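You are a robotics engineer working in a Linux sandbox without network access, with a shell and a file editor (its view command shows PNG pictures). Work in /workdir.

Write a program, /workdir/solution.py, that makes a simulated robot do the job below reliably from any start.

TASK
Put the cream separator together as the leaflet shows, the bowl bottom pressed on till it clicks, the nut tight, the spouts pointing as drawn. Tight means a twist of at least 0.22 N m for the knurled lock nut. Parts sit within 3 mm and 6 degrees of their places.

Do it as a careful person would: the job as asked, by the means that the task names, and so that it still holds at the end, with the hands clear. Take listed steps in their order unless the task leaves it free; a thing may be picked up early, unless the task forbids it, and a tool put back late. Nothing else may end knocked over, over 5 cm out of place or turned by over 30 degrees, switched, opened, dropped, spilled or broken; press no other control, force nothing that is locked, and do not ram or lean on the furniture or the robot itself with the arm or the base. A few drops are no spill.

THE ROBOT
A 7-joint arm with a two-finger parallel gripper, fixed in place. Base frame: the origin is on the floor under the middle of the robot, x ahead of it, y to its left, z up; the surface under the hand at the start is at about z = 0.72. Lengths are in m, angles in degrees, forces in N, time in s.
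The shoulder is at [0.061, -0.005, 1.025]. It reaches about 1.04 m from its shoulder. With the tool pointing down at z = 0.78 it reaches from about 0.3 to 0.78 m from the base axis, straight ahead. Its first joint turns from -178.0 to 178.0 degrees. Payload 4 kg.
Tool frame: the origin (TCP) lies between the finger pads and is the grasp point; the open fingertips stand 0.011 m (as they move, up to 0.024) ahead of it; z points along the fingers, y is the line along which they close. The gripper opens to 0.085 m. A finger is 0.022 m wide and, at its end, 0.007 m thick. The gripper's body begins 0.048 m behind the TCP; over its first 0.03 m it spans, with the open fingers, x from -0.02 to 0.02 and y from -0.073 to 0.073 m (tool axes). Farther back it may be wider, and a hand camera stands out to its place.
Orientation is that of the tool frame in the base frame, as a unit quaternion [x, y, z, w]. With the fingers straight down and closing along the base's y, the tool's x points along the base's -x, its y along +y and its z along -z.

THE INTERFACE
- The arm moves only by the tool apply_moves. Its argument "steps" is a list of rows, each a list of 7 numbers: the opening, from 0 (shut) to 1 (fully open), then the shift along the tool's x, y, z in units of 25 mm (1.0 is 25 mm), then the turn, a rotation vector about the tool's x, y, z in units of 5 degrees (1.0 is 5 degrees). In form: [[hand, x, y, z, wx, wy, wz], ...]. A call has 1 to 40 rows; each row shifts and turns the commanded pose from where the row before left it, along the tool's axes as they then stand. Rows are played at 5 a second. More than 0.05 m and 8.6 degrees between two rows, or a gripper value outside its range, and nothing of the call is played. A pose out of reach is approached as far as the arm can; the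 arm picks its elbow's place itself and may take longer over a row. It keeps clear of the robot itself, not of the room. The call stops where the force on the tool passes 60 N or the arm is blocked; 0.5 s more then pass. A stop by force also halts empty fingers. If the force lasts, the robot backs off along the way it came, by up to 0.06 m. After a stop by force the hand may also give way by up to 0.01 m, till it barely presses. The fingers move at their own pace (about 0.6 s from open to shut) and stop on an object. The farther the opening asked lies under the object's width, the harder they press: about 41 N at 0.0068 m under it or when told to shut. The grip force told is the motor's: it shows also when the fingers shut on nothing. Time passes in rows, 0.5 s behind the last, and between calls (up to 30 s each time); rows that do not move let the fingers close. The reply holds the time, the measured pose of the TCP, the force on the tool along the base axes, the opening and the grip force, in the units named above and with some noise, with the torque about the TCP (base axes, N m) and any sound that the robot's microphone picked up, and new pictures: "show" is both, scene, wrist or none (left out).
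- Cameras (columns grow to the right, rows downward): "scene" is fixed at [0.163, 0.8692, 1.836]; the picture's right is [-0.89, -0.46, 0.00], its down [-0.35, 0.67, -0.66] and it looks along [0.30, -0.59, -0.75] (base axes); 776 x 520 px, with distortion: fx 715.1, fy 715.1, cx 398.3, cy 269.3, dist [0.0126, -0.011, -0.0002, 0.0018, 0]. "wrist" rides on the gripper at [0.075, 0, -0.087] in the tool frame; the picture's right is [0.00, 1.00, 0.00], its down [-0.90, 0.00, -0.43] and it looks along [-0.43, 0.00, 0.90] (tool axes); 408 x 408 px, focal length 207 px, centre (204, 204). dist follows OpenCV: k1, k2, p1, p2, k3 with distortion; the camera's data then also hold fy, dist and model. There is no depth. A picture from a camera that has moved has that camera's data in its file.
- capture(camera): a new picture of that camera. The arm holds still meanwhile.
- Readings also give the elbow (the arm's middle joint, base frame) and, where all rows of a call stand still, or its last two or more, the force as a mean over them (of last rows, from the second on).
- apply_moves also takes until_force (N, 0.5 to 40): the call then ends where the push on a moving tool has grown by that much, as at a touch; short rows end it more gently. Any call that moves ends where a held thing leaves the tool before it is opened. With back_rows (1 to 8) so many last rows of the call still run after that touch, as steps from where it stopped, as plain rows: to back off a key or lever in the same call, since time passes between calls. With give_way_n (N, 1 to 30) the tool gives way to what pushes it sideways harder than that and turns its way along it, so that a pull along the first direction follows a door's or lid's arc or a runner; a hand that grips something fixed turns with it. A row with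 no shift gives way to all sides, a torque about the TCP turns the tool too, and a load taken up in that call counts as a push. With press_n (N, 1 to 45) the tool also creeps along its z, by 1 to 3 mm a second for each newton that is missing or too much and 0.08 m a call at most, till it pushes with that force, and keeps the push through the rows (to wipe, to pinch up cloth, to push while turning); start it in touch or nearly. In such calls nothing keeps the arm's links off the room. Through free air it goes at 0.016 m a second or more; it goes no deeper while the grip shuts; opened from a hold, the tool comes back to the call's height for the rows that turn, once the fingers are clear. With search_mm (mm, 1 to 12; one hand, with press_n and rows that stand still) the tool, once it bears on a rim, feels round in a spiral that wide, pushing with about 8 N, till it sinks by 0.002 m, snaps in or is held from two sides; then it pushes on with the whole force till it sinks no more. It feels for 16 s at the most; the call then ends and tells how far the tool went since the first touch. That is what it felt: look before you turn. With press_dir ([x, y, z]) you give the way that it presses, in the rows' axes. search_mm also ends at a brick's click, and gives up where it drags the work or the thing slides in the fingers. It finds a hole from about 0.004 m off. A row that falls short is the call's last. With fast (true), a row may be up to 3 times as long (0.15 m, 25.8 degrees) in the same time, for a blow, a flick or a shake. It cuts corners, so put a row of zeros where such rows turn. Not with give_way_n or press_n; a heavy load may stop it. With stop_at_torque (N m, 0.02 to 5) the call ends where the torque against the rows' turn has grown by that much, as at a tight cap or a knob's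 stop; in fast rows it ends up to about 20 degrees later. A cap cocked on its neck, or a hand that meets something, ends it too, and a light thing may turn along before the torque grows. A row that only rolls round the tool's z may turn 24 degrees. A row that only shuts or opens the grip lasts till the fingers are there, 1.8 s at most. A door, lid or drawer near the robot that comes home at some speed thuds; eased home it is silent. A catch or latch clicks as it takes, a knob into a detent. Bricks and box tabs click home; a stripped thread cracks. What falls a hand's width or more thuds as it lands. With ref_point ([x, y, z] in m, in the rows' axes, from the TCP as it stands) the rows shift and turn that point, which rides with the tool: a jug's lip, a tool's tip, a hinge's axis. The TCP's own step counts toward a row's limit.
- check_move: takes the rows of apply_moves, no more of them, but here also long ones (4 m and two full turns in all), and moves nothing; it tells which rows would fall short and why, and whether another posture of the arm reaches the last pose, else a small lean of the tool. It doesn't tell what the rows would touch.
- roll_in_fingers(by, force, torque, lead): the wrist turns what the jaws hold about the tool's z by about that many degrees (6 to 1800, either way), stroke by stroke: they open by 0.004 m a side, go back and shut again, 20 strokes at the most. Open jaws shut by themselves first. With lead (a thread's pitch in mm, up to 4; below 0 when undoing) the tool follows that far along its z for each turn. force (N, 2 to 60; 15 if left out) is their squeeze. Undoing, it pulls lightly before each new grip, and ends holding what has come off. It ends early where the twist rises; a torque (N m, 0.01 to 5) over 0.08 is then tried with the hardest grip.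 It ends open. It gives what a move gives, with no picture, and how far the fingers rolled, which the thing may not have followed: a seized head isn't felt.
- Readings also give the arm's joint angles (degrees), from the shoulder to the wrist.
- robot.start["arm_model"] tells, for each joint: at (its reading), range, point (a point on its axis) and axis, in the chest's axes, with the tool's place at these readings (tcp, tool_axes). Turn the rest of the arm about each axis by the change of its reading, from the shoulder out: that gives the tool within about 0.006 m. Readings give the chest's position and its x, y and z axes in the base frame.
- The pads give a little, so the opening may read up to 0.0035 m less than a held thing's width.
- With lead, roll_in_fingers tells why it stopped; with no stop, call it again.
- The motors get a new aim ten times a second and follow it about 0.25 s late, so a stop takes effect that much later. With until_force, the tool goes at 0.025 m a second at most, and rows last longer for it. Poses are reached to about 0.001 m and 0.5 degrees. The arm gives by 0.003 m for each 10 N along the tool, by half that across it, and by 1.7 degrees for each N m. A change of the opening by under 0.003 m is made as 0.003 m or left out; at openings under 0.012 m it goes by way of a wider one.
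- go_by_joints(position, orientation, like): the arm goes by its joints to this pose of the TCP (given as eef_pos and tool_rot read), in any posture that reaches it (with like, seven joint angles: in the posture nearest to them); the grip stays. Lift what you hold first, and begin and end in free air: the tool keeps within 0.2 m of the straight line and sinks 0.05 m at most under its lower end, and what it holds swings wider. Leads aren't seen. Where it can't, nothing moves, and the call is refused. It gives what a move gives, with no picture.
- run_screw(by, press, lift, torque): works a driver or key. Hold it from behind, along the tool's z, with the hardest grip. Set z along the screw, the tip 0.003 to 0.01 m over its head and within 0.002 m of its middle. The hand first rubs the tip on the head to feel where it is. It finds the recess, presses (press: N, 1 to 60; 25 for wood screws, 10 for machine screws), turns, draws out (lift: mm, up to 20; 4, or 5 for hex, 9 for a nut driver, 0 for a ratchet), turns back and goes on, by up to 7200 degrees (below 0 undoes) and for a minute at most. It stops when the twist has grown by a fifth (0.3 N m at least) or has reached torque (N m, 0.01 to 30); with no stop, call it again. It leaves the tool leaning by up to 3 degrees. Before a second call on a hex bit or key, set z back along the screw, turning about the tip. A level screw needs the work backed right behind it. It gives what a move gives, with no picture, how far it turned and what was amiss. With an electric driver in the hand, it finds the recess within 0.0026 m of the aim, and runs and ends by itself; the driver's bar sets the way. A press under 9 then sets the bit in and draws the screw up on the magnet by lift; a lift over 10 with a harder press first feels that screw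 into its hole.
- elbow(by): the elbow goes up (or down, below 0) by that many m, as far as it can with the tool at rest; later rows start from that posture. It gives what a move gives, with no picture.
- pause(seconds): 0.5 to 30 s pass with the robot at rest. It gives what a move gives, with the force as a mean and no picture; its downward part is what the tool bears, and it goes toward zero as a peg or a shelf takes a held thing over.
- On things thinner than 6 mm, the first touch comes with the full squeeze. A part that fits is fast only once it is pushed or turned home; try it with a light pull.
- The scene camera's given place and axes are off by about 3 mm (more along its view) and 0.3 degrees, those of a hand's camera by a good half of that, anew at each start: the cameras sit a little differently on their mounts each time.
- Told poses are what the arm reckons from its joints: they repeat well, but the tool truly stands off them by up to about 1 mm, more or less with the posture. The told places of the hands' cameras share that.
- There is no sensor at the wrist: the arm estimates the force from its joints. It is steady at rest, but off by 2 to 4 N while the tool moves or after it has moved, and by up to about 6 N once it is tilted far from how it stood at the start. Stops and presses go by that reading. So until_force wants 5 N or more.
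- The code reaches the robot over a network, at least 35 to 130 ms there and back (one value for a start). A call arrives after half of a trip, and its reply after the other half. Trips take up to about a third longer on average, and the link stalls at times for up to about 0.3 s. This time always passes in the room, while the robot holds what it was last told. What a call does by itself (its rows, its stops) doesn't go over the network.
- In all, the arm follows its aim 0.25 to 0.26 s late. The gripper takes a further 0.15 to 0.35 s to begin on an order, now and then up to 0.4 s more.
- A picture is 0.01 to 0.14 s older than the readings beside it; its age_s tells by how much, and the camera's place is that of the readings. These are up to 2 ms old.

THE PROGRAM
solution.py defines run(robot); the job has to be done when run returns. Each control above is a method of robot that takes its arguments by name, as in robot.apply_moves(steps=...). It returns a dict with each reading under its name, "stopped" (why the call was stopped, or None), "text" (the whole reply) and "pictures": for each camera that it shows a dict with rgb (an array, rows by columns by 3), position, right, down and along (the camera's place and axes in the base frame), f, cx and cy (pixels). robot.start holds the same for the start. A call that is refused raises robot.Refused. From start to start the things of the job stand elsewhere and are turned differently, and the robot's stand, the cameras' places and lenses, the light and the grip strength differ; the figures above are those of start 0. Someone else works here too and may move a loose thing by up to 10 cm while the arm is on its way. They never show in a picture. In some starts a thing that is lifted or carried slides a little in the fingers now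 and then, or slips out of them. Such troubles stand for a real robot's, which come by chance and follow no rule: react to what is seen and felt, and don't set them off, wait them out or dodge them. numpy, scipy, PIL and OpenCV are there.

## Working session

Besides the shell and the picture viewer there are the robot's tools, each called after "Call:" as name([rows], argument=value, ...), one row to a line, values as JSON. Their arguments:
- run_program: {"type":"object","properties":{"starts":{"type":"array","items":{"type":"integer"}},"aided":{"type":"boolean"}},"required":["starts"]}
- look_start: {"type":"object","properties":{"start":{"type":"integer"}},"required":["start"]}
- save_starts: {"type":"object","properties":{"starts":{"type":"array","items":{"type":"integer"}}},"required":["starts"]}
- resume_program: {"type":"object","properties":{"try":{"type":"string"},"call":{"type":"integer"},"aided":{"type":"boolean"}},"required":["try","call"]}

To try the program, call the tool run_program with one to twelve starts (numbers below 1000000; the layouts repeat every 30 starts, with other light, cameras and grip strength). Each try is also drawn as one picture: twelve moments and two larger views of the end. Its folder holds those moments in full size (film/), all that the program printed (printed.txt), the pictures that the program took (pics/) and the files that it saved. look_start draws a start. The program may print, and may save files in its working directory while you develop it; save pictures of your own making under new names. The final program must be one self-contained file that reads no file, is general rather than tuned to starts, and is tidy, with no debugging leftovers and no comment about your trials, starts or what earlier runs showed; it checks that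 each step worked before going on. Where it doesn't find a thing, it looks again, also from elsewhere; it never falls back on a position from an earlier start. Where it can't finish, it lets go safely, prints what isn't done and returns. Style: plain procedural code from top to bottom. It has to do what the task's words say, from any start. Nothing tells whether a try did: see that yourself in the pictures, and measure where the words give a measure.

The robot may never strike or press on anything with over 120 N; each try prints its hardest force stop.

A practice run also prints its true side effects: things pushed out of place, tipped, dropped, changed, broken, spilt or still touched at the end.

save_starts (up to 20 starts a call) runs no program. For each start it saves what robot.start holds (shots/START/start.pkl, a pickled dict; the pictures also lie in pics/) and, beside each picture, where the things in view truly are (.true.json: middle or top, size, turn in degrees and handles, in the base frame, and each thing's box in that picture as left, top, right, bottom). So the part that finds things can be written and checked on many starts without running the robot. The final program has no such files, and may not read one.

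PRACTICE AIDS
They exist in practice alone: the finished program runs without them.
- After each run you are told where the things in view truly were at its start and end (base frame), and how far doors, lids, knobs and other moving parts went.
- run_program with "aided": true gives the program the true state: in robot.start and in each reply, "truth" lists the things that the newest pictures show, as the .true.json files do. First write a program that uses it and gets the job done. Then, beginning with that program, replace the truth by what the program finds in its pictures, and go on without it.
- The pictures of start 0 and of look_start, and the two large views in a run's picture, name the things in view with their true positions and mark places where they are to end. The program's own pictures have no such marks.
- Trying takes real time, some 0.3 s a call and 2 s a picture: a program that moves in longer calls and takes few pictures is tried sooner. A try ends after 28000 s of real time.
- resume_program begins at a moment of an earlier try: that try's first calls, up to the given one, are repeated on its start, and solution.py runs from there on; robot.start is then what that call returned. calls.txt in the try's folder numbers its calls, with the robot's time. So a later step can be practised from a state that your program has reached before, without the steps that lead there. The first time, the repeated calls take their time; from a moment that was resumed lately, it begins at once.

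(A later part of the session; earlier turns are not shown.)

```bash
cd /workdir/dev; ls; wc -l src/*.py; cat build.sh
```

```text
_res.py
a.txt
b.txt
bias.py
build.sh
bundle.py
cands.pkl
dr.py
drop.py
drop2.py
e1.py
e2.py
e3.py
e4.py
e5.py
ed.py
ev.py
ex1.py
ex2.py
ex3.py
ex4.py
f15.sh
found.pkl
geo.py
gm.py
hook.py
hough.py
kin.py
leaf.py
lg.py
m1.png
m2.png
m3.png
mont.py
off.py
offs.py
p1.py
prof.py
pv.py
pw.py
r.sh
rd.py
res.py
ringdrop.py
sh.py
slips.py
sm.py
src
src_v1
src_v2
src_v3
src_v4
src_v5
src_v6
t1.py
t10.py
t11.py
t12.py
t13.py
t14.py
t15.py
t16.py
t17.py
t18.py
t19.py
t2.py
t20.py
t21.py
t22.py
t23.py
t24.py
t25.py
t26.py
t27.py
t28.py
t29.py
t3.py
t30.py
t31.py
t32.py
t33.py
t34.py
t35.py
t36.py
t37.py
t38.py
t39.py
t4.py
t40.py
t41.py
t42.py
t43.py
t44.py
t45.py
t5.py
t6.py
t7.py
t8.py
t9.py
towerdrop.py
tr.py
ts.py
vis.py
x1.py
x2.py
x3.py
x4.py
x5.py
x6.py
x7.py
xlib.py
yaw.py
   28 src/a_head.py
  149 src/b_shapes.py
   93 src/c_geom.py
  221 src/d_vision.py
  227 src/e_find.py
  249 src/f_arm.py
  174 src/g_plan.py
  279 src/h_look.py
  358 src/i_steps.py
 1778 total
#!/bin/sh
# build.sh [extra files]: concatenates the sources (and development hooks) into solution.py
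cd /workdir/dev
python3 - "$@" <<'P'
import glob,sys
t='\n\n\n'.join(open(f).read().strip('\n') for f in sorted(glob.glob('src/*.py')))+'\n'
for f in sys.argv[1:]: t+=open(f).read()
open('/workdir/solution.py','w').write(t);compile(t,'s','exec')
P
```

```bash
cd /workdir/dev; cat src/g_plan.py
```

```text
def thing_named(name):
    return next(thing for thing in STATE["things"] if thing["name"] == name)


def tower():
    """The base and the parts that are on it."""
    return [thing for thing in STATE["things"] if thing["done"]]


def tower_top():
    return max(thing["frame"][2, 3] + PARTS[thing["name"]]["height"] for thing in tower())


def seat_of(thing):
    """Where the part belongs: on the part that takes it and, within their play, on the separator's axis."""
    seat = SEATS[thing["name"]]
    place, bowl = thing_named(seat["on"])["frame"][:2, 3], thing_named("bowl bottom")
    if bowl["done"]:
        drift = bowl["frame"][:2, 3] - place
        place = place + drift * (1 if seat["on"] == "bowl hood" else MM / max(np.linalg.norm(drift), MM))
    discs = sum(other["name"] == thing["name"] and other is not thing for other in tower())
    return pose([*place, TABLE + (seat["height"] + discs * DISC_STEP) * MM],
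                rot_z(heading(thing_named("base")["frame"]) + seat.get("points", 0)))


def on_tower(thing):
    return apart(thing["frame"], thing_named("base")["frame"]) < 0.03 and thing["frame"][2, 3] > TABLE + 0.06


def holds(frame, grip, tilt, side):
    """Poses of the tool, in the frame of a part that lies so, that grip it at this tilt from all around."""
    waist = np.array([0, side * grip.get("wall", 0), grip["waist"]]) * MM
    found = []
    for turn in range(0, 360, 10):
        hold = pose(axes=rot_z(turn)) @ pose(waist, rot([0, -np.radians(tilt), 0])) @ DOWN
        lower_corner = -np.clip(14 * (frame @ hold)[2, 0], -5, 5)
        found.append(hold @ pose(-np.array([lower_corner, 0, fingertip(grip["width"] * MM) / MM - grip["depth"]]) * MM))
    return np.array(found)


def approach(frame, target):
    """The direction from which the tool comes to this pose to grip a part that lies so."""
    way = frame[:3, 2] if lean(frame) < 25 else UP - target[:3, 2]
    return way / np.linalg.norm(way)


def crowding(gap):
    """The cost of passing things this closely."""
    return np.where(gap < 0.001, 55 - 4 * gap / MM, 6 * np.maximum(1 - gap / 0.02, 0) ** 2)


def twisting(tools):
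    """The cost of turning the camera away from the hand's outer side."""
    return np.array([(wrap(heading(at @ DOWN) - bearing(at)) / 100) ** 2 for at in tools])


def clearance_at_tower(tools, width, thing, near):
    """The room for the hand at the separator, where only its fingers may come close, and only to the near parts."""
    balls = hand_balls(width)
    body = clearance(tools, balls[balls[:, 3] > 0.02], [thing])
    return np.where(body < 0.001, body, clearance(tools, balls, near + [thing]))


def plan_seating(thing, grip, hold):
    """How to turn the seat's frame for a part held in this way: the cost and the part's pose, or None."""
    seat = seat_of(thing)
    slant = lean(hold @ DOWN)
    if slant > SEATS[thing["name"]].get("slant", 30) + 12:
        return None
    over = max(tower_top() - seat[2, 3], 0) + 0.035
    turns = [0] if "points" in SEATS[thing["name"]] else np.arange(0, 360, 15) + bearing(seat) - heading(seat)
    frames = np.array([seat @ pose(axes=rot_z(turn)) for turn in turns])
    tools = frames @ hold
    costs = crowding(clearance_at_tower(tools, grip["width"] * MM, thing, tower())) + twisting(tools) + slant / 10
    for i in np.argsort(costs):
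        if costs[i] < 55 and reachable([tools[i], shifted(tools[i], UP * over)]):
            return costs[i], frames[i]
    return None


def plan_setting_down(thing, grip, hold):
    """Where to let go of a part held in this way, in the open and if possible so that it comes to stand upright.

    Gives the cost and the part's pose, or None.
    """
    name = thing["name"]
    balls = np.vstack([hand_balls((grip["width"] + grip["play"]) * MM), part_balls(name, inverse(hold))])
    spots = apply(STATE["table"], np.array([(x, y, 0.02) for x in np.arange(-0.2, 0.16, 0.05)
                                            for y in np.arange(-0.45, 0.46, 0.05)]))
    room = room_around(np.stack([spots, spots + UP * 0.2], 1), np.array([0, 0.04]), [thing])
    spot_costs = 8 * np.exp((PARTS[name]["radius"] - room) / 0.04)
    spot_costs += 4 * np.linalg.norm(spots - thing["frame"][:3, 3], axis=1)
    spot_costs += 20 * np.maximum(np.linalg.norm((spots - SHOULDER)[:, :2], axis=1) - 0.62, 0)
    tilts = [(12 + abs(tilt) / 6, side * tilt) for tilt in (0, 20, 40, 52, 64) for side in (1, -1)][1:]
    if name in ("lock nut", "bowl hood") and lean(thing["frame"]) > 120:
        tilts += [(20, 90), (20, -90)]
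    if name == "cone disc":
        tilts += [(23, 70), (23, -70), (25, 76), (25, -76)]
    postures = [(cost, rot(hold[:3, 1] * np.radians(tilt))) for cost, tilt in tilts]
    frames, costs = [], []
    for cost, axes in postures + [(52, thing["frame"][:3, :3])]:
        heights = apply(pose(axes=axes) @ hold, balls[:, :3])[:, 2] - balls[:, 3] - 0.006 * (balls[:, 3] > 0.01)
        drop = extent(name, pose(axes=axes))[0] - heights.min()
        for i in np.argsort(spot_costs)[:16] if drop < 0.04 and lean(pose(axes=axes) @ hold @ DOWN) < 80 else []:
            place = [*spots[i, :2], TABLE + TRAY - heights.min()]
            frames += [pose(place, rot_z(turn) @ axes) for turn in range(0, 360, 20)]
            costs += 18 * [cost + drop / 0.004 + spot_costs[i]]
    if not frames:
        return None
    tools = np.array(frames) @ hold
    costs = costs + crowding(clearance(tools, balls, [thing])) + twisting(tools)
    for i in np.argsort(costs)[:300]:
        if costs[i] < 65 and reachable([tools[i], shifted(tools[i], UP * 0.06)]):
            return costs[i], frames[i]
    return None


def fingertips(grip):
    """The corners of the area in the tool frame that the fingertips sweep as they take this grip."""
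    return np.array([(x, side * y * MM, fingertip(grip["width"] * MM)) for x in (-0.0112, 0.0112) for side in (-1, 1)
                     for y in (grip["width"] / 2, (grip["width"] + grip["play"]) / 2 + 9)])


def ground_gap(thing, tools, corners, views):
    """How far these corners of the tool stay over the table, or over a mat where the views show no wood."""
    points = np.vstack([apply(at, corners) for at in tools])
    spots = np.c_[points[:, :2], np.full(len(points), TABLE + TRAY)]
    votes = np.zeros(len(points))
    for view in views if points[:, 2].min() < TABLE + TRAY + 0.003 else []:
        free = in_sight(view, spots) & ~behind_part(thing["name"], thing["frame"], spots, camera(view)[:3, 3])
        colours = sample(view["rgb"], project(view, spots)[None])[0] + 0.02
        votes += free * np.sign(colours[:, 0] / colours[:, 1] - 1.04)
    return (points[:, 2] - TABLE - TRAY * (votes <= 0)).reshape(len(tools), -1).min(1)


def cost_of_taking(thing, grip, tools, views):
    """What speaks against gripping the part with the tool at each of these poses."""
    width = (grip["width"] + grip["play"]) * MM
    racks = [rack for rack in STATE["racks"] if apart(rack["frame"], thing["frame"]) < 0.007]
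    gaps, near = [], [part for part in tower() if part["name"] != "bowl bottom"]
    for back in (0, 0.03, 0.06):
        poses = [shifted(at, approach(thing["frame"], at) * back) for at in tools]
        gaps.append(clearance_at_tower(poses, width, thing, near) if on_tower(thing) else
                    clearance(poses, hand_balls(width), [thing] + racks))
    costs = crowding(np.min(gaps, 0)) + crowding(8 * (ground_gap(thing, tools, fingertips(grip), views) + 0.0022))
    costs += twisting(tools) + [lean(at @ DOWN) / 10 for at in tools]
    if any(rack["name"] == "rails" for rack in racks):
        costs += 60 * (tools[:, :3, 1] @ STATE["table"][:3, 1]) ** 2
    for tried in thing["tried"]:
        costs += 4 * np.maximum(tools[:, :3, 0] @ tried[:3, 0], 0) ** 8
    return costs


def plan_grip(thing, views):
    """The grip, and the tool's pose in the part's frame, that suit best both taking the part and placing it."""
    frame = thing["frame"]
    options = []
    for rank, grip in enumerate(GRIPS[thing["name"]]):
        for tilt in (0, 10, 20, 30, -15, -30, *range(45, 181, 15), *range(-45, -180, -15)):
            near_enough = abs(tilt) <= grip["slant"] and abs(abs(tilt) - lean(frame)) < 72
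            for side in ((1, -1) if "wall" in grip else (1,)) if near_enough else ():
                around = holds(frame, grip, tilt, side)
                costs = cost_of_taking(thing, grip, frame @ around, views) + 2 * rank
                options += [(cost, grip, hold, (rank, tilt, side)) for cost, hold in zip(costs, around)]
    least, best, ends = 75, (None, None), {}
    for cost, grip, hold, kind in sorted(options, key=lambda option: option[0]):
        target = frame @ hold
        if cost + ends.get(kind, 0) < least and reachable([target, shifted(target, approach(frame, target) * 0.07)]):
            end = plan_seating(thing, grip, hold) or plan_setting_down(thing, grip, hold) or [99]
            if "mark" not in PARTS[thing["name"]] or end[0] == 99:
                ends[kind] = end[0]
            if cost + end[0] < least:
                least, best = cost + end[0], (grip, hold)
    return best
```

```bash
cd /workdir/dev; cat src/a_head.py src/b_shapes.py src/c_geom.py
```

```text
"""Assembles the cream separator as its leaflet shows.

Every part is described by its turned profile. The parts are found by fitting
their edges to pictures, taken in the order of the leaflet, measured in the
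hand, set down by feel, and checked in their seats before the next one follows.
"""
import cv2
import numpy as np
from scipy.ndimage import maximum_filter
from scipy.optimize import linear_sum_assignment
from scipy.spatial.transform import Rotation

MM = 0.001
UP = np.array([0.0, 0.0, 1.0])
DOWN = np.diag([1.0, -1.0, -1.0, 1.0])          # turns an upright frame into a tool that points down
TABLE = 0.72                                    # height of the table
TRAY = 0.007                                    # thickness of the mats
WALL, CURTAINS = 0.6, 0.48                      # how far the wall and its curtains are to the right of the base
WINDOW = (-0.35, 0.27)                          # the stretch between the curtains, towards the base's front
SHOULDER = np.array([0.061, -0.005, 1.025])
WRIST = 0.31                                    # from the TCP back to the wrist
SPAN = 0.085                                    # the gripper's full opening
CELL = 0.003                                    # mesh of the grid on which parts are searched for
FAINT = 0.01                                    # slope of brightness at which an edge begins to count
SEEN, CERTAIN = 0.35, 0.47                      # share of its edges that shows a part where expected, or anywhere

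STATE = {}


# The parts, in mm from the middle of their feet. "solid" is the cross-section (radius, height),
# "rims" are circular edges (radius, height), "walls" are cylinders (radius, from, to), "lines"
# are straight edges, "tints" are circles (radius, height) of a known colour, and a "mark" is a
# coloured stretch that tells how a part is turned. Some parts start on a "rack" of that height,
# and all are first looked for where they "rest" between two heights.
PARTS = {
    "base": dict(
        solid=[(0, 0), (56, 0), (51.5, 78), (43.2, 78), (43.2, 86), (4.3, 86), (4.3, 99), (3, 100), (0, 100)],
        rims=[(51.6, 77.8), (43.2, 85.8), (43.3, 78), (3.2, 100), (4.6, 86.2)], walls=[(4.3, 87, 98)],
        lines=[((-66, -74, 7), (66, -74, 7)), ((-66, 74, 7), (66, 74, 7)),
               ((-66, -74, 7), (-66, 74, 7)), ((66, -74, 7), (66, 74, 7))],
        tints=[(37, 86, "red"), (47, 78, "red")], mark=((61, -22, 47), (61, 22, 47), "black"), rests=(0, 0)),
    "bowl bottom": dict(
        solid=[(0, 0), (28, 0), (31, 9.3), (14.5, 20.4), (7.7, 20.4), (7.7, 71), (6.5, 72), (3.5, 72), (3.5, 40),
               (0, 40)],
        rims=[(31.1, 9.3), (14.6, 20.4), (3.5, 71.8), (6.6, 71.8)], walls=[(7.7, 22, 70)],
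        tints=[(22, 16, "steel"), (1.5, 72, "dark")], rests=(0, 7)),
    "rubber ring": dict(
        solid=[(26.3, 1), (28.4, 0), (30.5, 1), (30.5, 3), (28.4, 4), (26.3, 3)],
        rims=[(30.6, 1.8), (26, 2)],
        tints=[(28.4, 3, "rubber"), (20, 3, "green")], rack=15, rests=(15, 15)),
    "cone disc": dict(
        solid=[(8.4, 8.5), (25, 0), (25, 2), (8.4, 10.5)],
        rims=[(25.1, 0.9), (8.4, 10.3)],
        tints=[(17, 6, "steel"), (2, 14, "green")], rack=18, rests=(18, 18)),
    "top disc": dict(
        solid=[(8.2, 8.5), (25, 0), (25, 2), (11.3, 10), (11.3, 21.4), (8.2, 21.4)],
        rims=[(25.1, 1.6), (8, 21.4), (11.4, 21.4)], walls=[(11.3, 12, 20)],
        tints=[(18, 6, "white")], rack=18, rests=(0, 18)),
    "bowl hood": dict(
        solid=[(27, 0), (30, 0), (30, 25.3), (15.6, 40), (15.6, 45.6), (11.3, 45.6), (11.3, 37), (27, 24)],
        rims=[(30.1, 25.2), (11.2, 45.6), (15.6, 45.4), (30, 0), (27, 0.5)], walls=[(30, 1, 24)],
        tints=[(22, 34, "steel"), (5, 46, "dark")], rests=(0, 7)),
    "lock nut": dict(
        solid=[(8.3, 0), (16, 0), (16, 10), (15.5, 12), (8.2, 12)],
        rims=[(15.5, 11.8), (8, 11.9), (16, 1.1), (8.3, 0.3)], walls=[(16.1, 1, 10)],
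        tints=[(11.5, 12, "brass"), (3, 12, "dark")], rests=(0, 7)),
    "skim milk spout": dict(
        solid=[(44, 0), (47.7, 0), (47.7, 54), (55, 54), (55, 77), (51.5, 77), (51.5, 59), (38, 59),
               (27, 73.2), (23.2, 73.2), (35, 56), (44, 56)],
        rims=[(55.2, 76.7), (51.4, 76.4), (23.2, 73), (27.2, 73.2), (47.7, 0), (54.8, 54.5)],
        walls=[(55, 55, 76), (47.7, 1, 52)],
        lines=[((57, -13, 70), (121, -9, 58)), ((57, 13, 70), (121, 9, 58))],
        tints=[(44, 60, "blue"), (32, 67, "blue")], mark=((66, 0, 66), (114, 0, 58), "blue"), rests=(0, 7)),
    "cream spout": dict(
        solid=[(46, 0), (50, 0), (50, 5), (55, 5), (55, 29), (51.5, 29), (51.5, 10), (35.7, 10), (23.2, 23.2),
               (19.2, 23.2), (33, 7), (46, 7)],
        rims=[(55.3, 29), (51.3, 28.6), (19.1, 23), (23.4, 23.2), (35.7, 10), (54.5, 5.6)], walls=[(55.1, 6, 28)],
        lines=[((57, -10, 22), (121, -6, 10)), ((57, 10, 22), (121, 6, 10))],
        tints=[(29, 17, "yellow")], mark=((66, 0, 19), (114, 0, 10), "yellow"), rests=(0, 7)),
    "float chamber": dict(
        solid=[(2.5, 0), (50, 0), (50, 6), (55, 6), (55, 35), (51.5, 35), (51.5, 10), (33, 10), (33, 15),
               (30, 15), (30, 10), (2.5, 10)],
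        rims=[(55.3, 35), (51.3, 34.4), (2.6, 9.9), (33, 15.3), (55, 6.4)], walls=[(55.1, 7, 34)],
        tints=[(15, 10, "steel")], rests=(0, 7)),
    "float": dict(
        solid=[(0, 0), (28, 0), (28, 14), (8, 15), (8, 17), (0, 17)],
        rims=[(27.8, 13.8), (8, 16), (27.6, 1.2)], walls=[(27.9, 2, 13)],
        tints=[(18, 15, "orange"), (4, 17, "orange")], rests=(0, 7)),
    "milk tank": dict(
        solid=[(5.5, 0), (50, 0), (50, 5), (58, 6), (74, 22), (80.5, 82), (76.8, 82), (70, 24), (55, 9), (11, 9),
               (8.5, 20.5), (5.5, 20.5)],
        rims=[(81, 82), (76.4, 82), (5.5, 20.5)],
        tints=[(35, 9, "steel"), (2, 20.5, "dark")], rests=(0, 7)),
    "tap pin": dict(
        solid=[(0, 0), (4, 0), (4, 13), (9.6, 13), (9.6, 16), (4, 21), (4, 79), (9.6, 80), (9.6, 97), (0, 97)],
        rims=[(9.6, 95.5), (9.4, 79.5), (9.8, 15)], walls=[(9.6, 81, 94), (4, 22, 78)],
        tints=[(5, 97, "black"), (2, 60, "black"), (2, 35, "black")], rack=8, rests=(6, 9)),
    "peg": dict(solid=[(0, 0), (12, 0), (12, 32), (0, 32)], rims=[(12, 32)]),
    "rails": dict(solid=[(0, 0), (38, 0), (38, 15), (0, 15)], rims=[(38, 15)]),
    "finger pads": dict(
        solid=[(0, 0)], rims=[],
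        lines=[((x, side * y, z), (u, side * v, w)) for side in (-1, 1) for x, y, z, u, v, w in (
            (-11, 42.8, 5, -11, 42.8, -21), (-10, 41.3, 7, 11, 40.9, 7),
            (11.3, 41, 7, 11.3, 50, 7), (11, 44, 7, 11, 44, -24))]),
}

# The parts in the order of the leaflet.
ORDER = ["bowl bottom", "rubber ring"] + 6 * ["cone disc"] + [
    "top disc", "bowl hood", "lock nut", "skim milk spout", "cream spout", "float chamber", "float",
    "milk tank", "tap pin"]

# The room that a part takes, as upright cylinders (offset along x, radius, from, to), where one is too coarse.
BULK = {
    "base": [(0, 57, 0, 86), (0, 5, 0, 100), (0, 90, 0, 9), (40, 38, 0, 50)],
    "bowl bottom": [(0, 31, 0, 10), (0, 23, 0, 15), (0, 15, 0, 20), (0, 8, 0, 72)],
    "top disc": [(0, 25, 0, 8), (0, 12, 0, 22)],
    "bowl hood": [(0, 30, 0, 30), (0, 18, 0, 46)],
    "skim milk spout": [(0, 56, 0, 77), (66, 14, 54, 72), (88, 14, 52, 68), (110, 14, 48, 64)],
    "cream spout": [(0, 56, 0, 29), (66, 12, 6, 24), (88, 12, 4, 20), (110, 14, 0, 16)],
}

# How the parts are held, in mm and the best way first: by a stretch of that "width", across the middle or
# on a "wall" of that radius, at the height "waist" and with the fingertips "depth" beyond it. The jaws open
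# by "play", and the hand may lean from the part's axis by "slant" degrees. A thin rim that lies flat
# springs out of a firm grip: it is taken with the fingertips on the ground, shut by just a "pinch".
GRIPS = {
    "bowl bottom": [dict(width=15.4, waist=waist, depth=depth, play=14, slant=slant)
                    for waist, depth, slant in ((34, 12, 30), (41, 10, 120), (45, 5, 120))],
    "rubber ring": [dict(width=6, wall=28.4, waist=2, depth=depth, play=7, slant=30) for depth in (4.5, 3)],
    "cone disc": [*(dict(width=50, waist=1, depth=depth, play=10, slant=180) for depth in (8, 5, 4)),
                  dict(width=50, waist=1, depth=1.5, play=6, slant=0, pinch=(1.6, 1.2, 0.8))],
    "top disc": [dict(width=22, waist=17, depth=5, play=14, slant=30),
                 dict(width=50, waist=1, depth=5, play=10, slant=180)],
    "bowl hood": [dict(width=60, waist=16, depth=depth, play=10, slant=180) for depth in (8, 2)],
    "lock nut": [dict(width=32, waist=6, depth=depth, play=10, slant=180) for depth in (3.5, 0, -2)],
    "skim milk spout": [dict(width=4, wall=53, waist=70, depth=8, play=10, slant=45)],
    "cream spout": [dict(width=4, wall=53, waist=22, depth=9, play=10, slant=45)],
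    "float chamber": [dict(width=4, wall=53, waist=26, depth=11, play=12, slant=45)],
    "float": [dict(width=56, waist=9, depth=depth, play=9, slant=180) for depth in (6, 1.5)],
    "milk tank": [dict(width=5, wall=78, waist=70, depth=12, play=16, slant=45)],
    "tap pin": [dict(width=width, waist=waist, depth=depth, play=play, slant=120)
                for width, waist, depth, play in ((19, 87, 9, 14), (19, 87, 4, 14), (19, 87, 2, 6), (8, 30, 4, 14))],
}
SQUEEZE = 9                                     # the jaws shut by so many mm under the width

# Where the parts go: the part that takes them, the height of their feet over the table in mm when they
# are seated and when they begin to fit closely, how far over the seat the fingertips have to stay
# ("floor"), which way they point from the base's front, and how far the hand may lean, if not 30 degrees.
SEATS = {
    "bowl bottom": dict(on="base", height=87.7, mouth=100),
    "rubber ring": dict(on="bowl bottom", height=96.5, mouth=121, floor=23),
    "cone disc": dict(on="bowl bottom", height=100, mouth=152, floor=2),
    "top disc": dict(on="bowl bottom", height=120.6, mouth=152),
    "bowl hood": dict(on="bowl bottom", height=100.3, mouth=123),
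    "lock nut": dict(on="bowl hood", height=157, mouth=160),
    "skim milk spout": dict(on="bowl hood", height=78, mouth=90, points=-90),
    "cream spout": dict(on="skim milk spout", height=147.7, mouth=155, points=0),
    "float chamber": dict(on="cream spout", height=170, mouth=177),
    "float": dict(on="float chamber", height=179.8, mouth=186, floor=7.2),
    "milk tank": dict(on="float chamber", height=199.5, mouth=205),
    "tap pin": dict(on="milk tank", height=207, mouth=220, slant=75),
}
DISC_STEP = 3.45                                # by so many mm each cone disc sits over the one before
NUT_TRAVEL, NUT_PITCH = 11, 2                   # mm that the nut goes down its thread, in all and with each turn
NUT_TWIST = 0.35                                # N m

# Ranges of log(red / green), log(blue / green) and log(brightness).
TINTS = dict(
    black=((-0.3, -0.2, -9), (0.3, 0.5, -0.7)), dark=((-9, -9, -9), (9, 9, -0.6)),
    blue=((-2, 0.25, -9), (-0.35, 1, 1)), brass=((0.05, -2, -1.4), (0.5, -0.75, 1)),
    green=((-0.7, -0.2, -1.5), (-0.1, 0.05, 1)), orange=((0.18, -1.5, -0.4), (0.7, -0.25, 1)),
    red=((0.3, -0.15, -1.3), (1.4, 0.15, 1)), rubber=((0.22, -0.35, -1), (0.9, 0, 1)),
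    steel=((-0.12, -0.08, -1.2), (0.08, 0.08, 1)), white=((-0.07, -0.07, -0.3), (0.07, 0.07, 1)),
    yellow=((0, -1.6, -9), (0.35, -0.35, 1)))

# The leaflet: its width, and how far back and up its upper edge lies from the lower one.
SHEET = (0.42, 0.177, 0.238)
def rot(vector):
    return cv2.Rodrigues(np.asarray(vector, float))[0]


def rot_z(degrees):
    return rot(UP * np.radians(degrees))


def rotvec(matrix):
    return Rotation.from_matrix(matrix).as_rotvec()


def pose(position=(0, 0, 0), axes=np.eye(3)):
    frame = np.eye(4)
    frame[:3, :3], frame[:3, 3] = axes, position
    return frame


def inverse(frame):
    return pose(-frame[:3, :3].T @ frame[:3, 3], frame[:3, :3].T)


def apply(frame, points):
    return points @ frame[:3, :3].T + frame[:3, 3]


def shifted(frame, by):
    return pose(frame[:3, 3] + by, frame[:3, :3])


def at_height(frame, height):
    return shifted(frame, UP * (height - frame[2, 3]))


def wrap(degrees):
    return (degrees + 180) % 360 - 180


def heading(frame):
    return np.degrees(np.arctan2(frame[1, 0] - frame[0, 1], frame[0, 0] + frame[1, 1]))


def lean(frame):
    return np.degrees(np.arccos(np.clip(frame[2, 2], -1, 1)))


def apart(a, b):
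    return np.linalg.norm(a[:2, 3] - b[:2, 3])


def circle(radius, height, count):
    angle = np.linspace(0, 2 * np.pi, count, endpoint=False)
    return np.c_[radius * np.cos(angle), radius * np.sin(angle), np.full(count, height)]


def middle(name, frame):
    return apply(frame, UP * PARTS[name]["height"] / 2)


def turned_over(name, frame):
    return frame @ pose(UP * PARTS[name]["height"]) @ DOWN


def levelled(name, frame):
    """The part turned about its middle, by the least that makes its axis plumb."""
    way = np.cross(frame[:3, 2], UP * np.sign(frame[2, 2]))
    axes = rot(way * np.arcsin(min(np.linalg.norm(way), 1)) / (np.linalg.norm(way) + 1e-9)) @ frame[:3, :3]
    return pose(middle(name, frame) - axes[:, 2] * PARTS[name]["height"] / 2, axes)


def extent(name, frame):
    """The heights of the part's lowest and highest point."""
    radius, height = np.transpose(PARTS[name]["solid"]) * MM
    centres, out = frame[2, 3] + height * frame[2, 2], radius * np.hypot(*frame[:2, 2])
    return (centres - out).min(), (centres + out).max()


def fingertip(width):
    """How far the fingertips stand ahead of the TCP at this opening."""
    return np.sqrt(0.0571 ** 2 - (width / 2 - 0.0049) ** 2) - 0.0325


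def hand_boxes(width):
    """Pads, finger links and body of the gripper as boxes (low and high corner) in the tool frame."""
    tip, gap = fingertip(width), width / 2
    boxes = [((-0.02, -0.073, -0.1), (0.02, 0.073, -0.053))]
    for half, near, far, back, front in ((0.0112, 0, 0.0075, 0.042, 0), (0.0112, 0, 0.015, 0.05, 0.022),
                                         (0.0135, 0.005, 0.036, 0.075, 0.046)):
        boxes.append(((-half, gap + near, tip - back), (half, gap + far, tip - front)))
        boxes.append(((-half, -gap - far, tip - back), (half, -gap - near, tip - front)))
    return np.array(boxes)
```

```bash
cd /workdir/dev; cat src/i_steps.py
```

```text
def gripping():
    """Whether something keeps the jaws from shutting as far as they are told to; a light pinch can only be seen."""
    return STATE["pinching"] or STATE["reading"]["width"] > STATE["opening"] * SPAN + 0.0013


def open_for(grip):
    set_opening((grip["width"] + grip["play"]) * MM)


def let_go():
    """Opens the hand; a part that is no longer in it is taken to lie on the table below."""
    frame = tool() @ STATE["grip"]
    STATE["held"]["frame"] = frame if gripping() else at_height(frame, TABLE)
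    open_for(STATE["jaws"])
    STATE["held"] = None


def hand_for(frame):
    return frame @ inverse(STATE["grip"])


def grasp(thing):
    """Looks closely at the part and grips it; tells what went wrong, or None."""
    name, views = thing["name"], []
    for extra, shift, tilt in ((0.06, 2.5, 5), (0, 1, 3)):
        grip, hold = plan_grip(thing, STATE["survey"] + 3 * STATE["search"] + views)
        if grip is None:
            return "there is no way to grip it"
        open_for(grip)
        target = thing["frame"] @ hold
        way = approach(thing["frame"], target)
        sunk = extent(name, thing["frame"])[1] - apply(target, fingertips(grip))[:, 2].min()
        near = (max(sunk, 0) + 0.012) / way[2]
        above = in_reach(shifted(target, way * (near + extra)))
        close_by = views and above is not None and np.allclose(tool()[:3, :3], above[:3, :3], atol=0.4)
        trouble = move(above, until_force=12) if close_by and apart(tool(), above) < 0.05 else travel(above)
        if trouble:
            thing["tried"].append(target)
            return trouble
        views.append(look())
        if not refit_lying(thing, views[-1:], shift, tilt) or not refit_lying(thing, views, 1, 2):
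            return "it is not where it was"
    target = thing["frame"] @ hold
    thing["tried"].append(target)
    above = shifted(target, way * (near - 0.007))
    stopped = move(above, until_force=12) or move(target, 0.005, until_force=7)
    if stopped and (tool() - target)[:3, 3] @ way > 0.0035:
        move(shifted(tool(), way * near))
        return "the fingers met something"
    if "pinch" in grip:
        move(shifted(target, -way * 0.004), 0.002, until_force=7)
    squeezes = grip.get("pinch", [SQUEEZE])
    set_opening((grip["width"] - squeezes[len(thing["tried"]) % len(squeezes)]) * MM)
    STATE["pinching"] = "pinch" in grip
    if not gripping():
        open_for(grip)
        move(above)
        return "the fingers missed it"
    STATE.update(held=thing, jaws=grip, grip=inverse(tool()) @ thing["frame"])
    return None


def lift(thing):
    """Lifts the gripped part clear and measures it in the hand; tells what went wrong, or None."""
    way = thing["frame"][:3, 2] if lean(thing["frame"]) < 25 else UP
    if move(shifted(tool(), way * 0.03), 0.008, until_force=20):
        let_go()
        return "it did not come along"
    return back_off() or (None if gripping() and refit_held(look()) else "it is not in the hand")


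def set_down(thing):
    """Lets go of the held part on a free stretch of the table; tells what is to be done about it."""
    plan = plan_setting_down(thing, STATE["jaws"], inverse(STATE["grip"]))
    trouble = travel(shifted(hand_for(plan[1]), UP * 0.06)) if plan else "there is no place to set it down"
    if trouble:
        return trouble
    move(shifted(hand_for(plan[1]), -UP * TRAY), 0.005, until_force=7)
    let_go()
    return "it was set down to be taken anew"


def empty_hand():
    """Sets down what the hand holds, right where it is if there is no better place."""
    if STATE["held"] and gripping():
        set_down(STATE["held"])
    if STATE["held"] and gripping():
        move(at_height(tool(), TABLE), 0.005, until_force=7)
    if STATE["held"]:
        let_go()
    back_off()


def make_room(thing):
    """Sets aside the wide part that stands nearest to this one, if that hems it in."""
    place = pose(middle(thing["name"], thing["frame"]))
    gaps = [(apart(other["frame"], place) - PARTS[other["name"]]["radius"], other) for other in STATE["things"]
            if other is not thing and not other["done"] and other["frame"] is not None
            and PARTS[other["name"]]["radius"] > 0.05]
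    other = min([(0.08, None), *gaps], key=lambda gap: gap[0])[1]
    if other:
        grasp(other) or lift(other)
        empty_hand()


def carry_over_seat(thing):
    """Brings the held part beside its seat and measures both; tells what went wrong, or None."""
    name = thing["name"]
    for found_anew in (False, True):
        plan = plan_seating(thing, STATE["jaws"], inverse(STATE["grip"]))
        if plan is None:
            return set_down(thing)
        seat = plan[1]
        STATE["turn"] = pose(axes=rot_z(heading(seat) - heading(seat_of(thing))))
        aside = (seat - hand_for(seat) @ STATE["eye"])[:3, 3] * [1, 1, 0]
        aside *= max(PARTS[name]["radius"], 0.025) / np.linalg.norm(aside)
        trouble = travel(in_reach(hand_for(shifted(at_height(seat, tower_top() + 0.035), aside))))
        if trouble:
            return trouble
        view = look()
        if not gripping() or not refit_held(view):
            return "it is not in the hand"
        if refit_support(thing_named(SEATS[name]["on"]), view) or found_anew:
            return None
        if not find_tower():
            return "the separator was not found"


def lower(thing):
    """Lowers the held part into its seat by feel; tells what went wrong, or None."""
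    name = thing["name"]
    seat = seat_of(thing) @ STATE["turn"]
    mouth = TABLE + SEATS[name]["mouth"] * MM
    trouble = move(hand_for(at_height(seat, tower_top() + 0.016)))
    if trouble or not gripping() or not refit_held(look()):
        return trouble or "it is not in the hand"
    tips = apply(inverse(STATE["grip"]), fingertips(STATE["jaws"]))[:, 2].min()
    lowest = seat[2, 3] + SEATS[name].get("floor", -100) * MM - tips
    end = max(lowest, seat[2, 3] - 0.006)
    stages = [(height, 0.005) for height in (tower_top() + 0.008, mouth + 0.003) if height > end] + [(end, 0.002)]
    STATE["sounds"] = ""
    touched = any(move(hand_for(at_height(seat, height)), pace, until_force=7) for height, pace in stages)
    for _ in range(2):
        if not gripping():
            return "it is not in the hand"
        if (tool() @ STATE["grip"])[2, 3] < max(lowest, seat[2, 3]) + 0.003:
            return None if touched or name != "bowl bottom" else "there is nothing under it"
        feel("apply_moves", steps=still(10), press_n=10, search_mm=3, press_dir=list(tool()[:3, :3].T @ -UP))
        move(at_height(STATE["aim"], hand_for(at_height(seat, end))[2, 3]), 0.002, until_force=7)
    return "it did not go into its seat"


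def press_home(bowl):
    """Presses the held bowl bottom on till it clicks; tells what went wrong, or None."""
    for deeper in (0, 0, 0.003):
        feel("apply_moves", steps=still(12), press_n=45, press_dir=list(tool()[:3, :3].T @ -UP))
        if deeper:
            rise(-deeper, 0.001)
        if "snap" in STATE["sounds"] or "click" in STATE["sounds"]:
            bowl["fast"] = True
            return None
    return "it did not click"


def put(thing):
    """Takes the part unless it is held, seats it and lets go of it; tells what went wrong, or None."""
    trouble = None if STATE["held"] else grasp(thing) or lift(thing)
    trouble = trouble or carry_over_seat(thing) or lower(thing)
    trouble = trouble or (press_home(thing) if thing["name"] == "bowl bottom" else None)
    if not trouble:
        let_go()
    return trouble


def check(thing, seat):
    """Takes the hand away and looks, from all sides if in doubt, whether the part sits in this seat."""
    top = max(tower_top(), seat[2, 3] + PARTS[thing["name"]]["height"])
    rise(0.03, 0.01)
    rise(max(top + 0.04 - tool()[2, 3], 0.005))
    seated = sits_at(thing, seat, [look()]) or sits_at(thing, seat, look_around(seat[:3, 3], top + 0.04))
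    return None if seated else "it does not sit right"


def unhook(ring):
    """Lifts the ring that hangs over the rim of the bowl bottom back onto it, held lightly from outside."""
    seat, width = seat_of(ring), 2 * PARTS[ring["name"]]["radius"] - 0.004
    off = (ring["frame"] - seat)[:3, 3] * [1, 1, 0]
    turn = (np.degrees(np.arctan2(off[1], off[0])) - bearing(seat) + 90) % 180 - 90
    home = hand_over(seat[:3, 3] + UP * (fingertip(width) + 0.5 * MM), 0, turn)
    home = shifted(home, 0.007 * off / np.linalg.norm(off))
    set_opening(width + 0.018)
    trouble = travel(shifted(home, off + UP * 0.07))
    if trouble:
        return trouble
    move(shifted(home, off), 0.003, until_force=7)
    set_opening(width)
    rise(0.011, 0.002)
    move(shifted(home, UP * 0.011), 0.002, until_force=7)
    set_opening(width + 0.018)
    return None


def centre(ring):
    """Pinches the seated ring flush with the rim of the bowl bottom, both ways; tells what went wrong, or None."""
    seat, width = seat_of(ring), 2 * PARTS["bowl bottom"]["radius"] + 0.5 * MM
    place = seat[:3, 3] + UP * (fingertip(width) - 0.5 * MM)
    back_off()
    set_opening(width + 0.015)
    trouble = travel(hand_over(place + UP * 0.06, 0, -45))
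    if trouble:
        return trouble
    move(hand_over(place + UP * 0.012, 0, -45), 0.01, until_force=7)
    for turn in (-45, 45):
        move(hand_over(place, 0, turn), 0.003, until_force=7)
        set_opening(width)
        set_opening(width + 0.015)
    return check(ring, seat)


def tighten(nut):
    """Screws down the nut that sits on its thread; tells what went wrong, or None."""
    grip, seat = GRIPS[nut["name"]][0], shifted(seat_of(nut), -UP * NUT_TRAVEL * MM)
    place = seat[:3, 3] + UP * (0.0055 + fingertip(grip["width"] * MM))
    open_for(grip)
    trouble = travel(hand_over(place + UP * 0.035))
    if trouble:
        return trouble
    move(hand_over(place), 0.005, until_force=7)
    if nut["fast"]:
        feel("roll_in_fingers", by=-400, force=40, lead=-NUT_PITCH)
    for _ in range(5):
        move(pose(place, rot_z(heading(tool() @ DOWN))) @ DOWN, 0.005)
        stopped = feel("roll_in_fingers", by=900, force=15, torque=NUT_TWIST, lead=NUT_PITCH)["stopped"]
        if stopped and "torque" in stopped:
            nut["fast"] = True
            return check(nut, seat)
    nut.update(frame=turned_over(nut["name"], seat), seated=False, fast=False)
    back_off()
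    return grasp(nut) or lift(nut) or "its thread did not take, so it is tried the other way up"


def misturn(thing):
    """By how many degrees the part is turned out of the direction that is drawn for it."""
    return wrap(heading(thing["frame"]) - heading(seat_of(thing)))


def find_nose(spout):
    """Measures which way the seated spout points, from all sides if in doubt; tells whether its nose was seen."""
    name, frame = spout["name"], spout["frame"]
    over = apply(frame, np.array([0.13 if spout["done"] else 0.06, 0, PARTS[name]["height"] + 0.07]))
    over -= rot_z(bearing(frame))[:, 0] * 0.06
    turned, clear = turned_to_mark(name, frame, look_from(over, 10), cover_for(spout))
    if clear < SEEN or abs(wrap(heading(turned) - heading(frame))) > 4:
        turned, clear = turned_to_mark(name, frame, look_around(over, over[2]), cover_for(spout))
    if clear >= SEEN:
        spout["frame"] = pose(frame[:3, 3], rot_z(heading(turned)))
    return clear >= SEEN


def align(thing):
    """Moves a wide part in its seat till it is on the axis and points as drawn; tells what went wrong, or None."""
    seat, bowl = seat_of(thing), thing_named("bowl bottom")["frame"]
    for slack in np.array([1.7, 2.0, 2.3, 2.6, 3.0]) * MM:
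        if "points" in SEATS[thing["name"]] and not find_nose(thing):
            return "its nose was not seen"
        if abs(misturn(thing)) < 2.5 and min(apart(thing["frame"], seat), apart(thing["frame"], bowl)) < slack:
            return None
        trouble = grasp(thing)
        if trouble:
            return trouble
        for turn in np.linspace(misturn(thing), 0, int(abs(misturn(thing)) / 8) + 2):
            move(hand_for(seat @ pose(UP * MM, rot_z(turn))), 0.003, until_force=10)
        move(hand_for(shifted(seat, -UP * MM)), 0.002, until_force=7)
        let_go()
        trouble = check(thing, seat)
        if trouble:
            return trouble
    return "it does not stay in line"


def one_go(thing):
    """Does all that is still to do for this part; tells what went wrong, or None."""
    name, trouble = thing["name"], None
    if name == "rubber ring":
        off = np.inf if STATE["held"] else np.linalg.norm((thing["frame"] - seat_of(thing))[:3, 3])
        return (put(thing) if off > 0.022 else unhook(thing) if off > 0.006 else None) or centre(thing)
    if not thing["seated"] and not thing["fast"]:
        trouble = put(thing) or check(thing, seat_of(thing))
    if name == "bowl bottom" and thing["fast"]:
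        thing["frame"] = seat_of(thing) if trouble else thing["frame"]
        return None
    if name == "lock nut":
        return trouble or tighten(thing)
    return trouble or (align(thing) if PARTS[name]["radius"] > 0.05 else None)


def mount(thing):
    """Brings the part to its place, starting over after a mishap; tells why it could not, or None."""
    trouble = "it was not found" if thing["frame"] is None else None
    for _ in range(20):
        held_before = STATE["held"]
        if trouble and not held_before and not thing["fast"] and not find_again(thing):
            return "it was not found"
        trouble = one_go(thing)
        if trouble is None:
            thing["done"] = True
            return None
        print(f"{thing['name']}: {trouble}")
        if STATE["held"] and not gripping():
            let_go()
        back_off()
        if STATE["held"] and held_before:
            set_down(thing)
            back_off()
        if "no way to grip" in trouble and not on_tower(thing):
            make_room(thing)
    return trouble


def take_off(thing):
    """Takes the topmost part off the separator and sets it down; tells what went wrong, or None."""
    thing["done"] = False
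    for _ in range(5):
        grasp(thing) or lift(thing)
        empty_hand()
        if not find_again(thing) or not on_tower(thing):
            return None
    return "it could not be taken off"


def keep_spouts():
    """Takes the separator apart again down to a spout that has been turned; tells what went wrong, or None."""
    for spout in tower()[:-1]:
        if "points" in SEATS.get(spout["name"], {}) and find_nose(spout) and abs(misturn(spout)) > 4.5:
            print(f"{spout['name']}: it has been turned")
            STATE["setbacks"] += 1
            trouble = "the spouts do not stay as drawn" if STATE["setbacks"] > 3 else None
            while not trouble and tower()[-1] is not spout:
                trouble = take_off(tower()[-1])
            spout.update(done=False, seated=True)
            return trouble
    return None


def run(robot):
    prepare_parts()
    things = [dict(name=name, frame=None, seated=False, fast=False, done=name == "base", tried=[])
              for name in ["base"] + ORDER]
    STATE.update(robot=robot, reading=robot.start, things=things, racks=[], mount=np.eye(4), leaflet=None,
                 search=[], held=None, pinching=False, opening=1.0, sounds="", setbacks=0)
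    STATE["aim"] = tool()
    trouble = survey()
    while not trouble and len(tower()) < len(things):
        trouble = mount(things[len(tower())]) or keep_spouts()
    empty_hand()
    travel(in_reach(hand_over(tool()[:3, 3] + rot_z(bearing(tool())) @ [-0.15, 0, 0])))
    left = [thing["name"] for thing in things if not thing["done"]]
    print(f"Not done: {', '.join(left)} ({trouble})." if trouble else "The separator is put together.")
```

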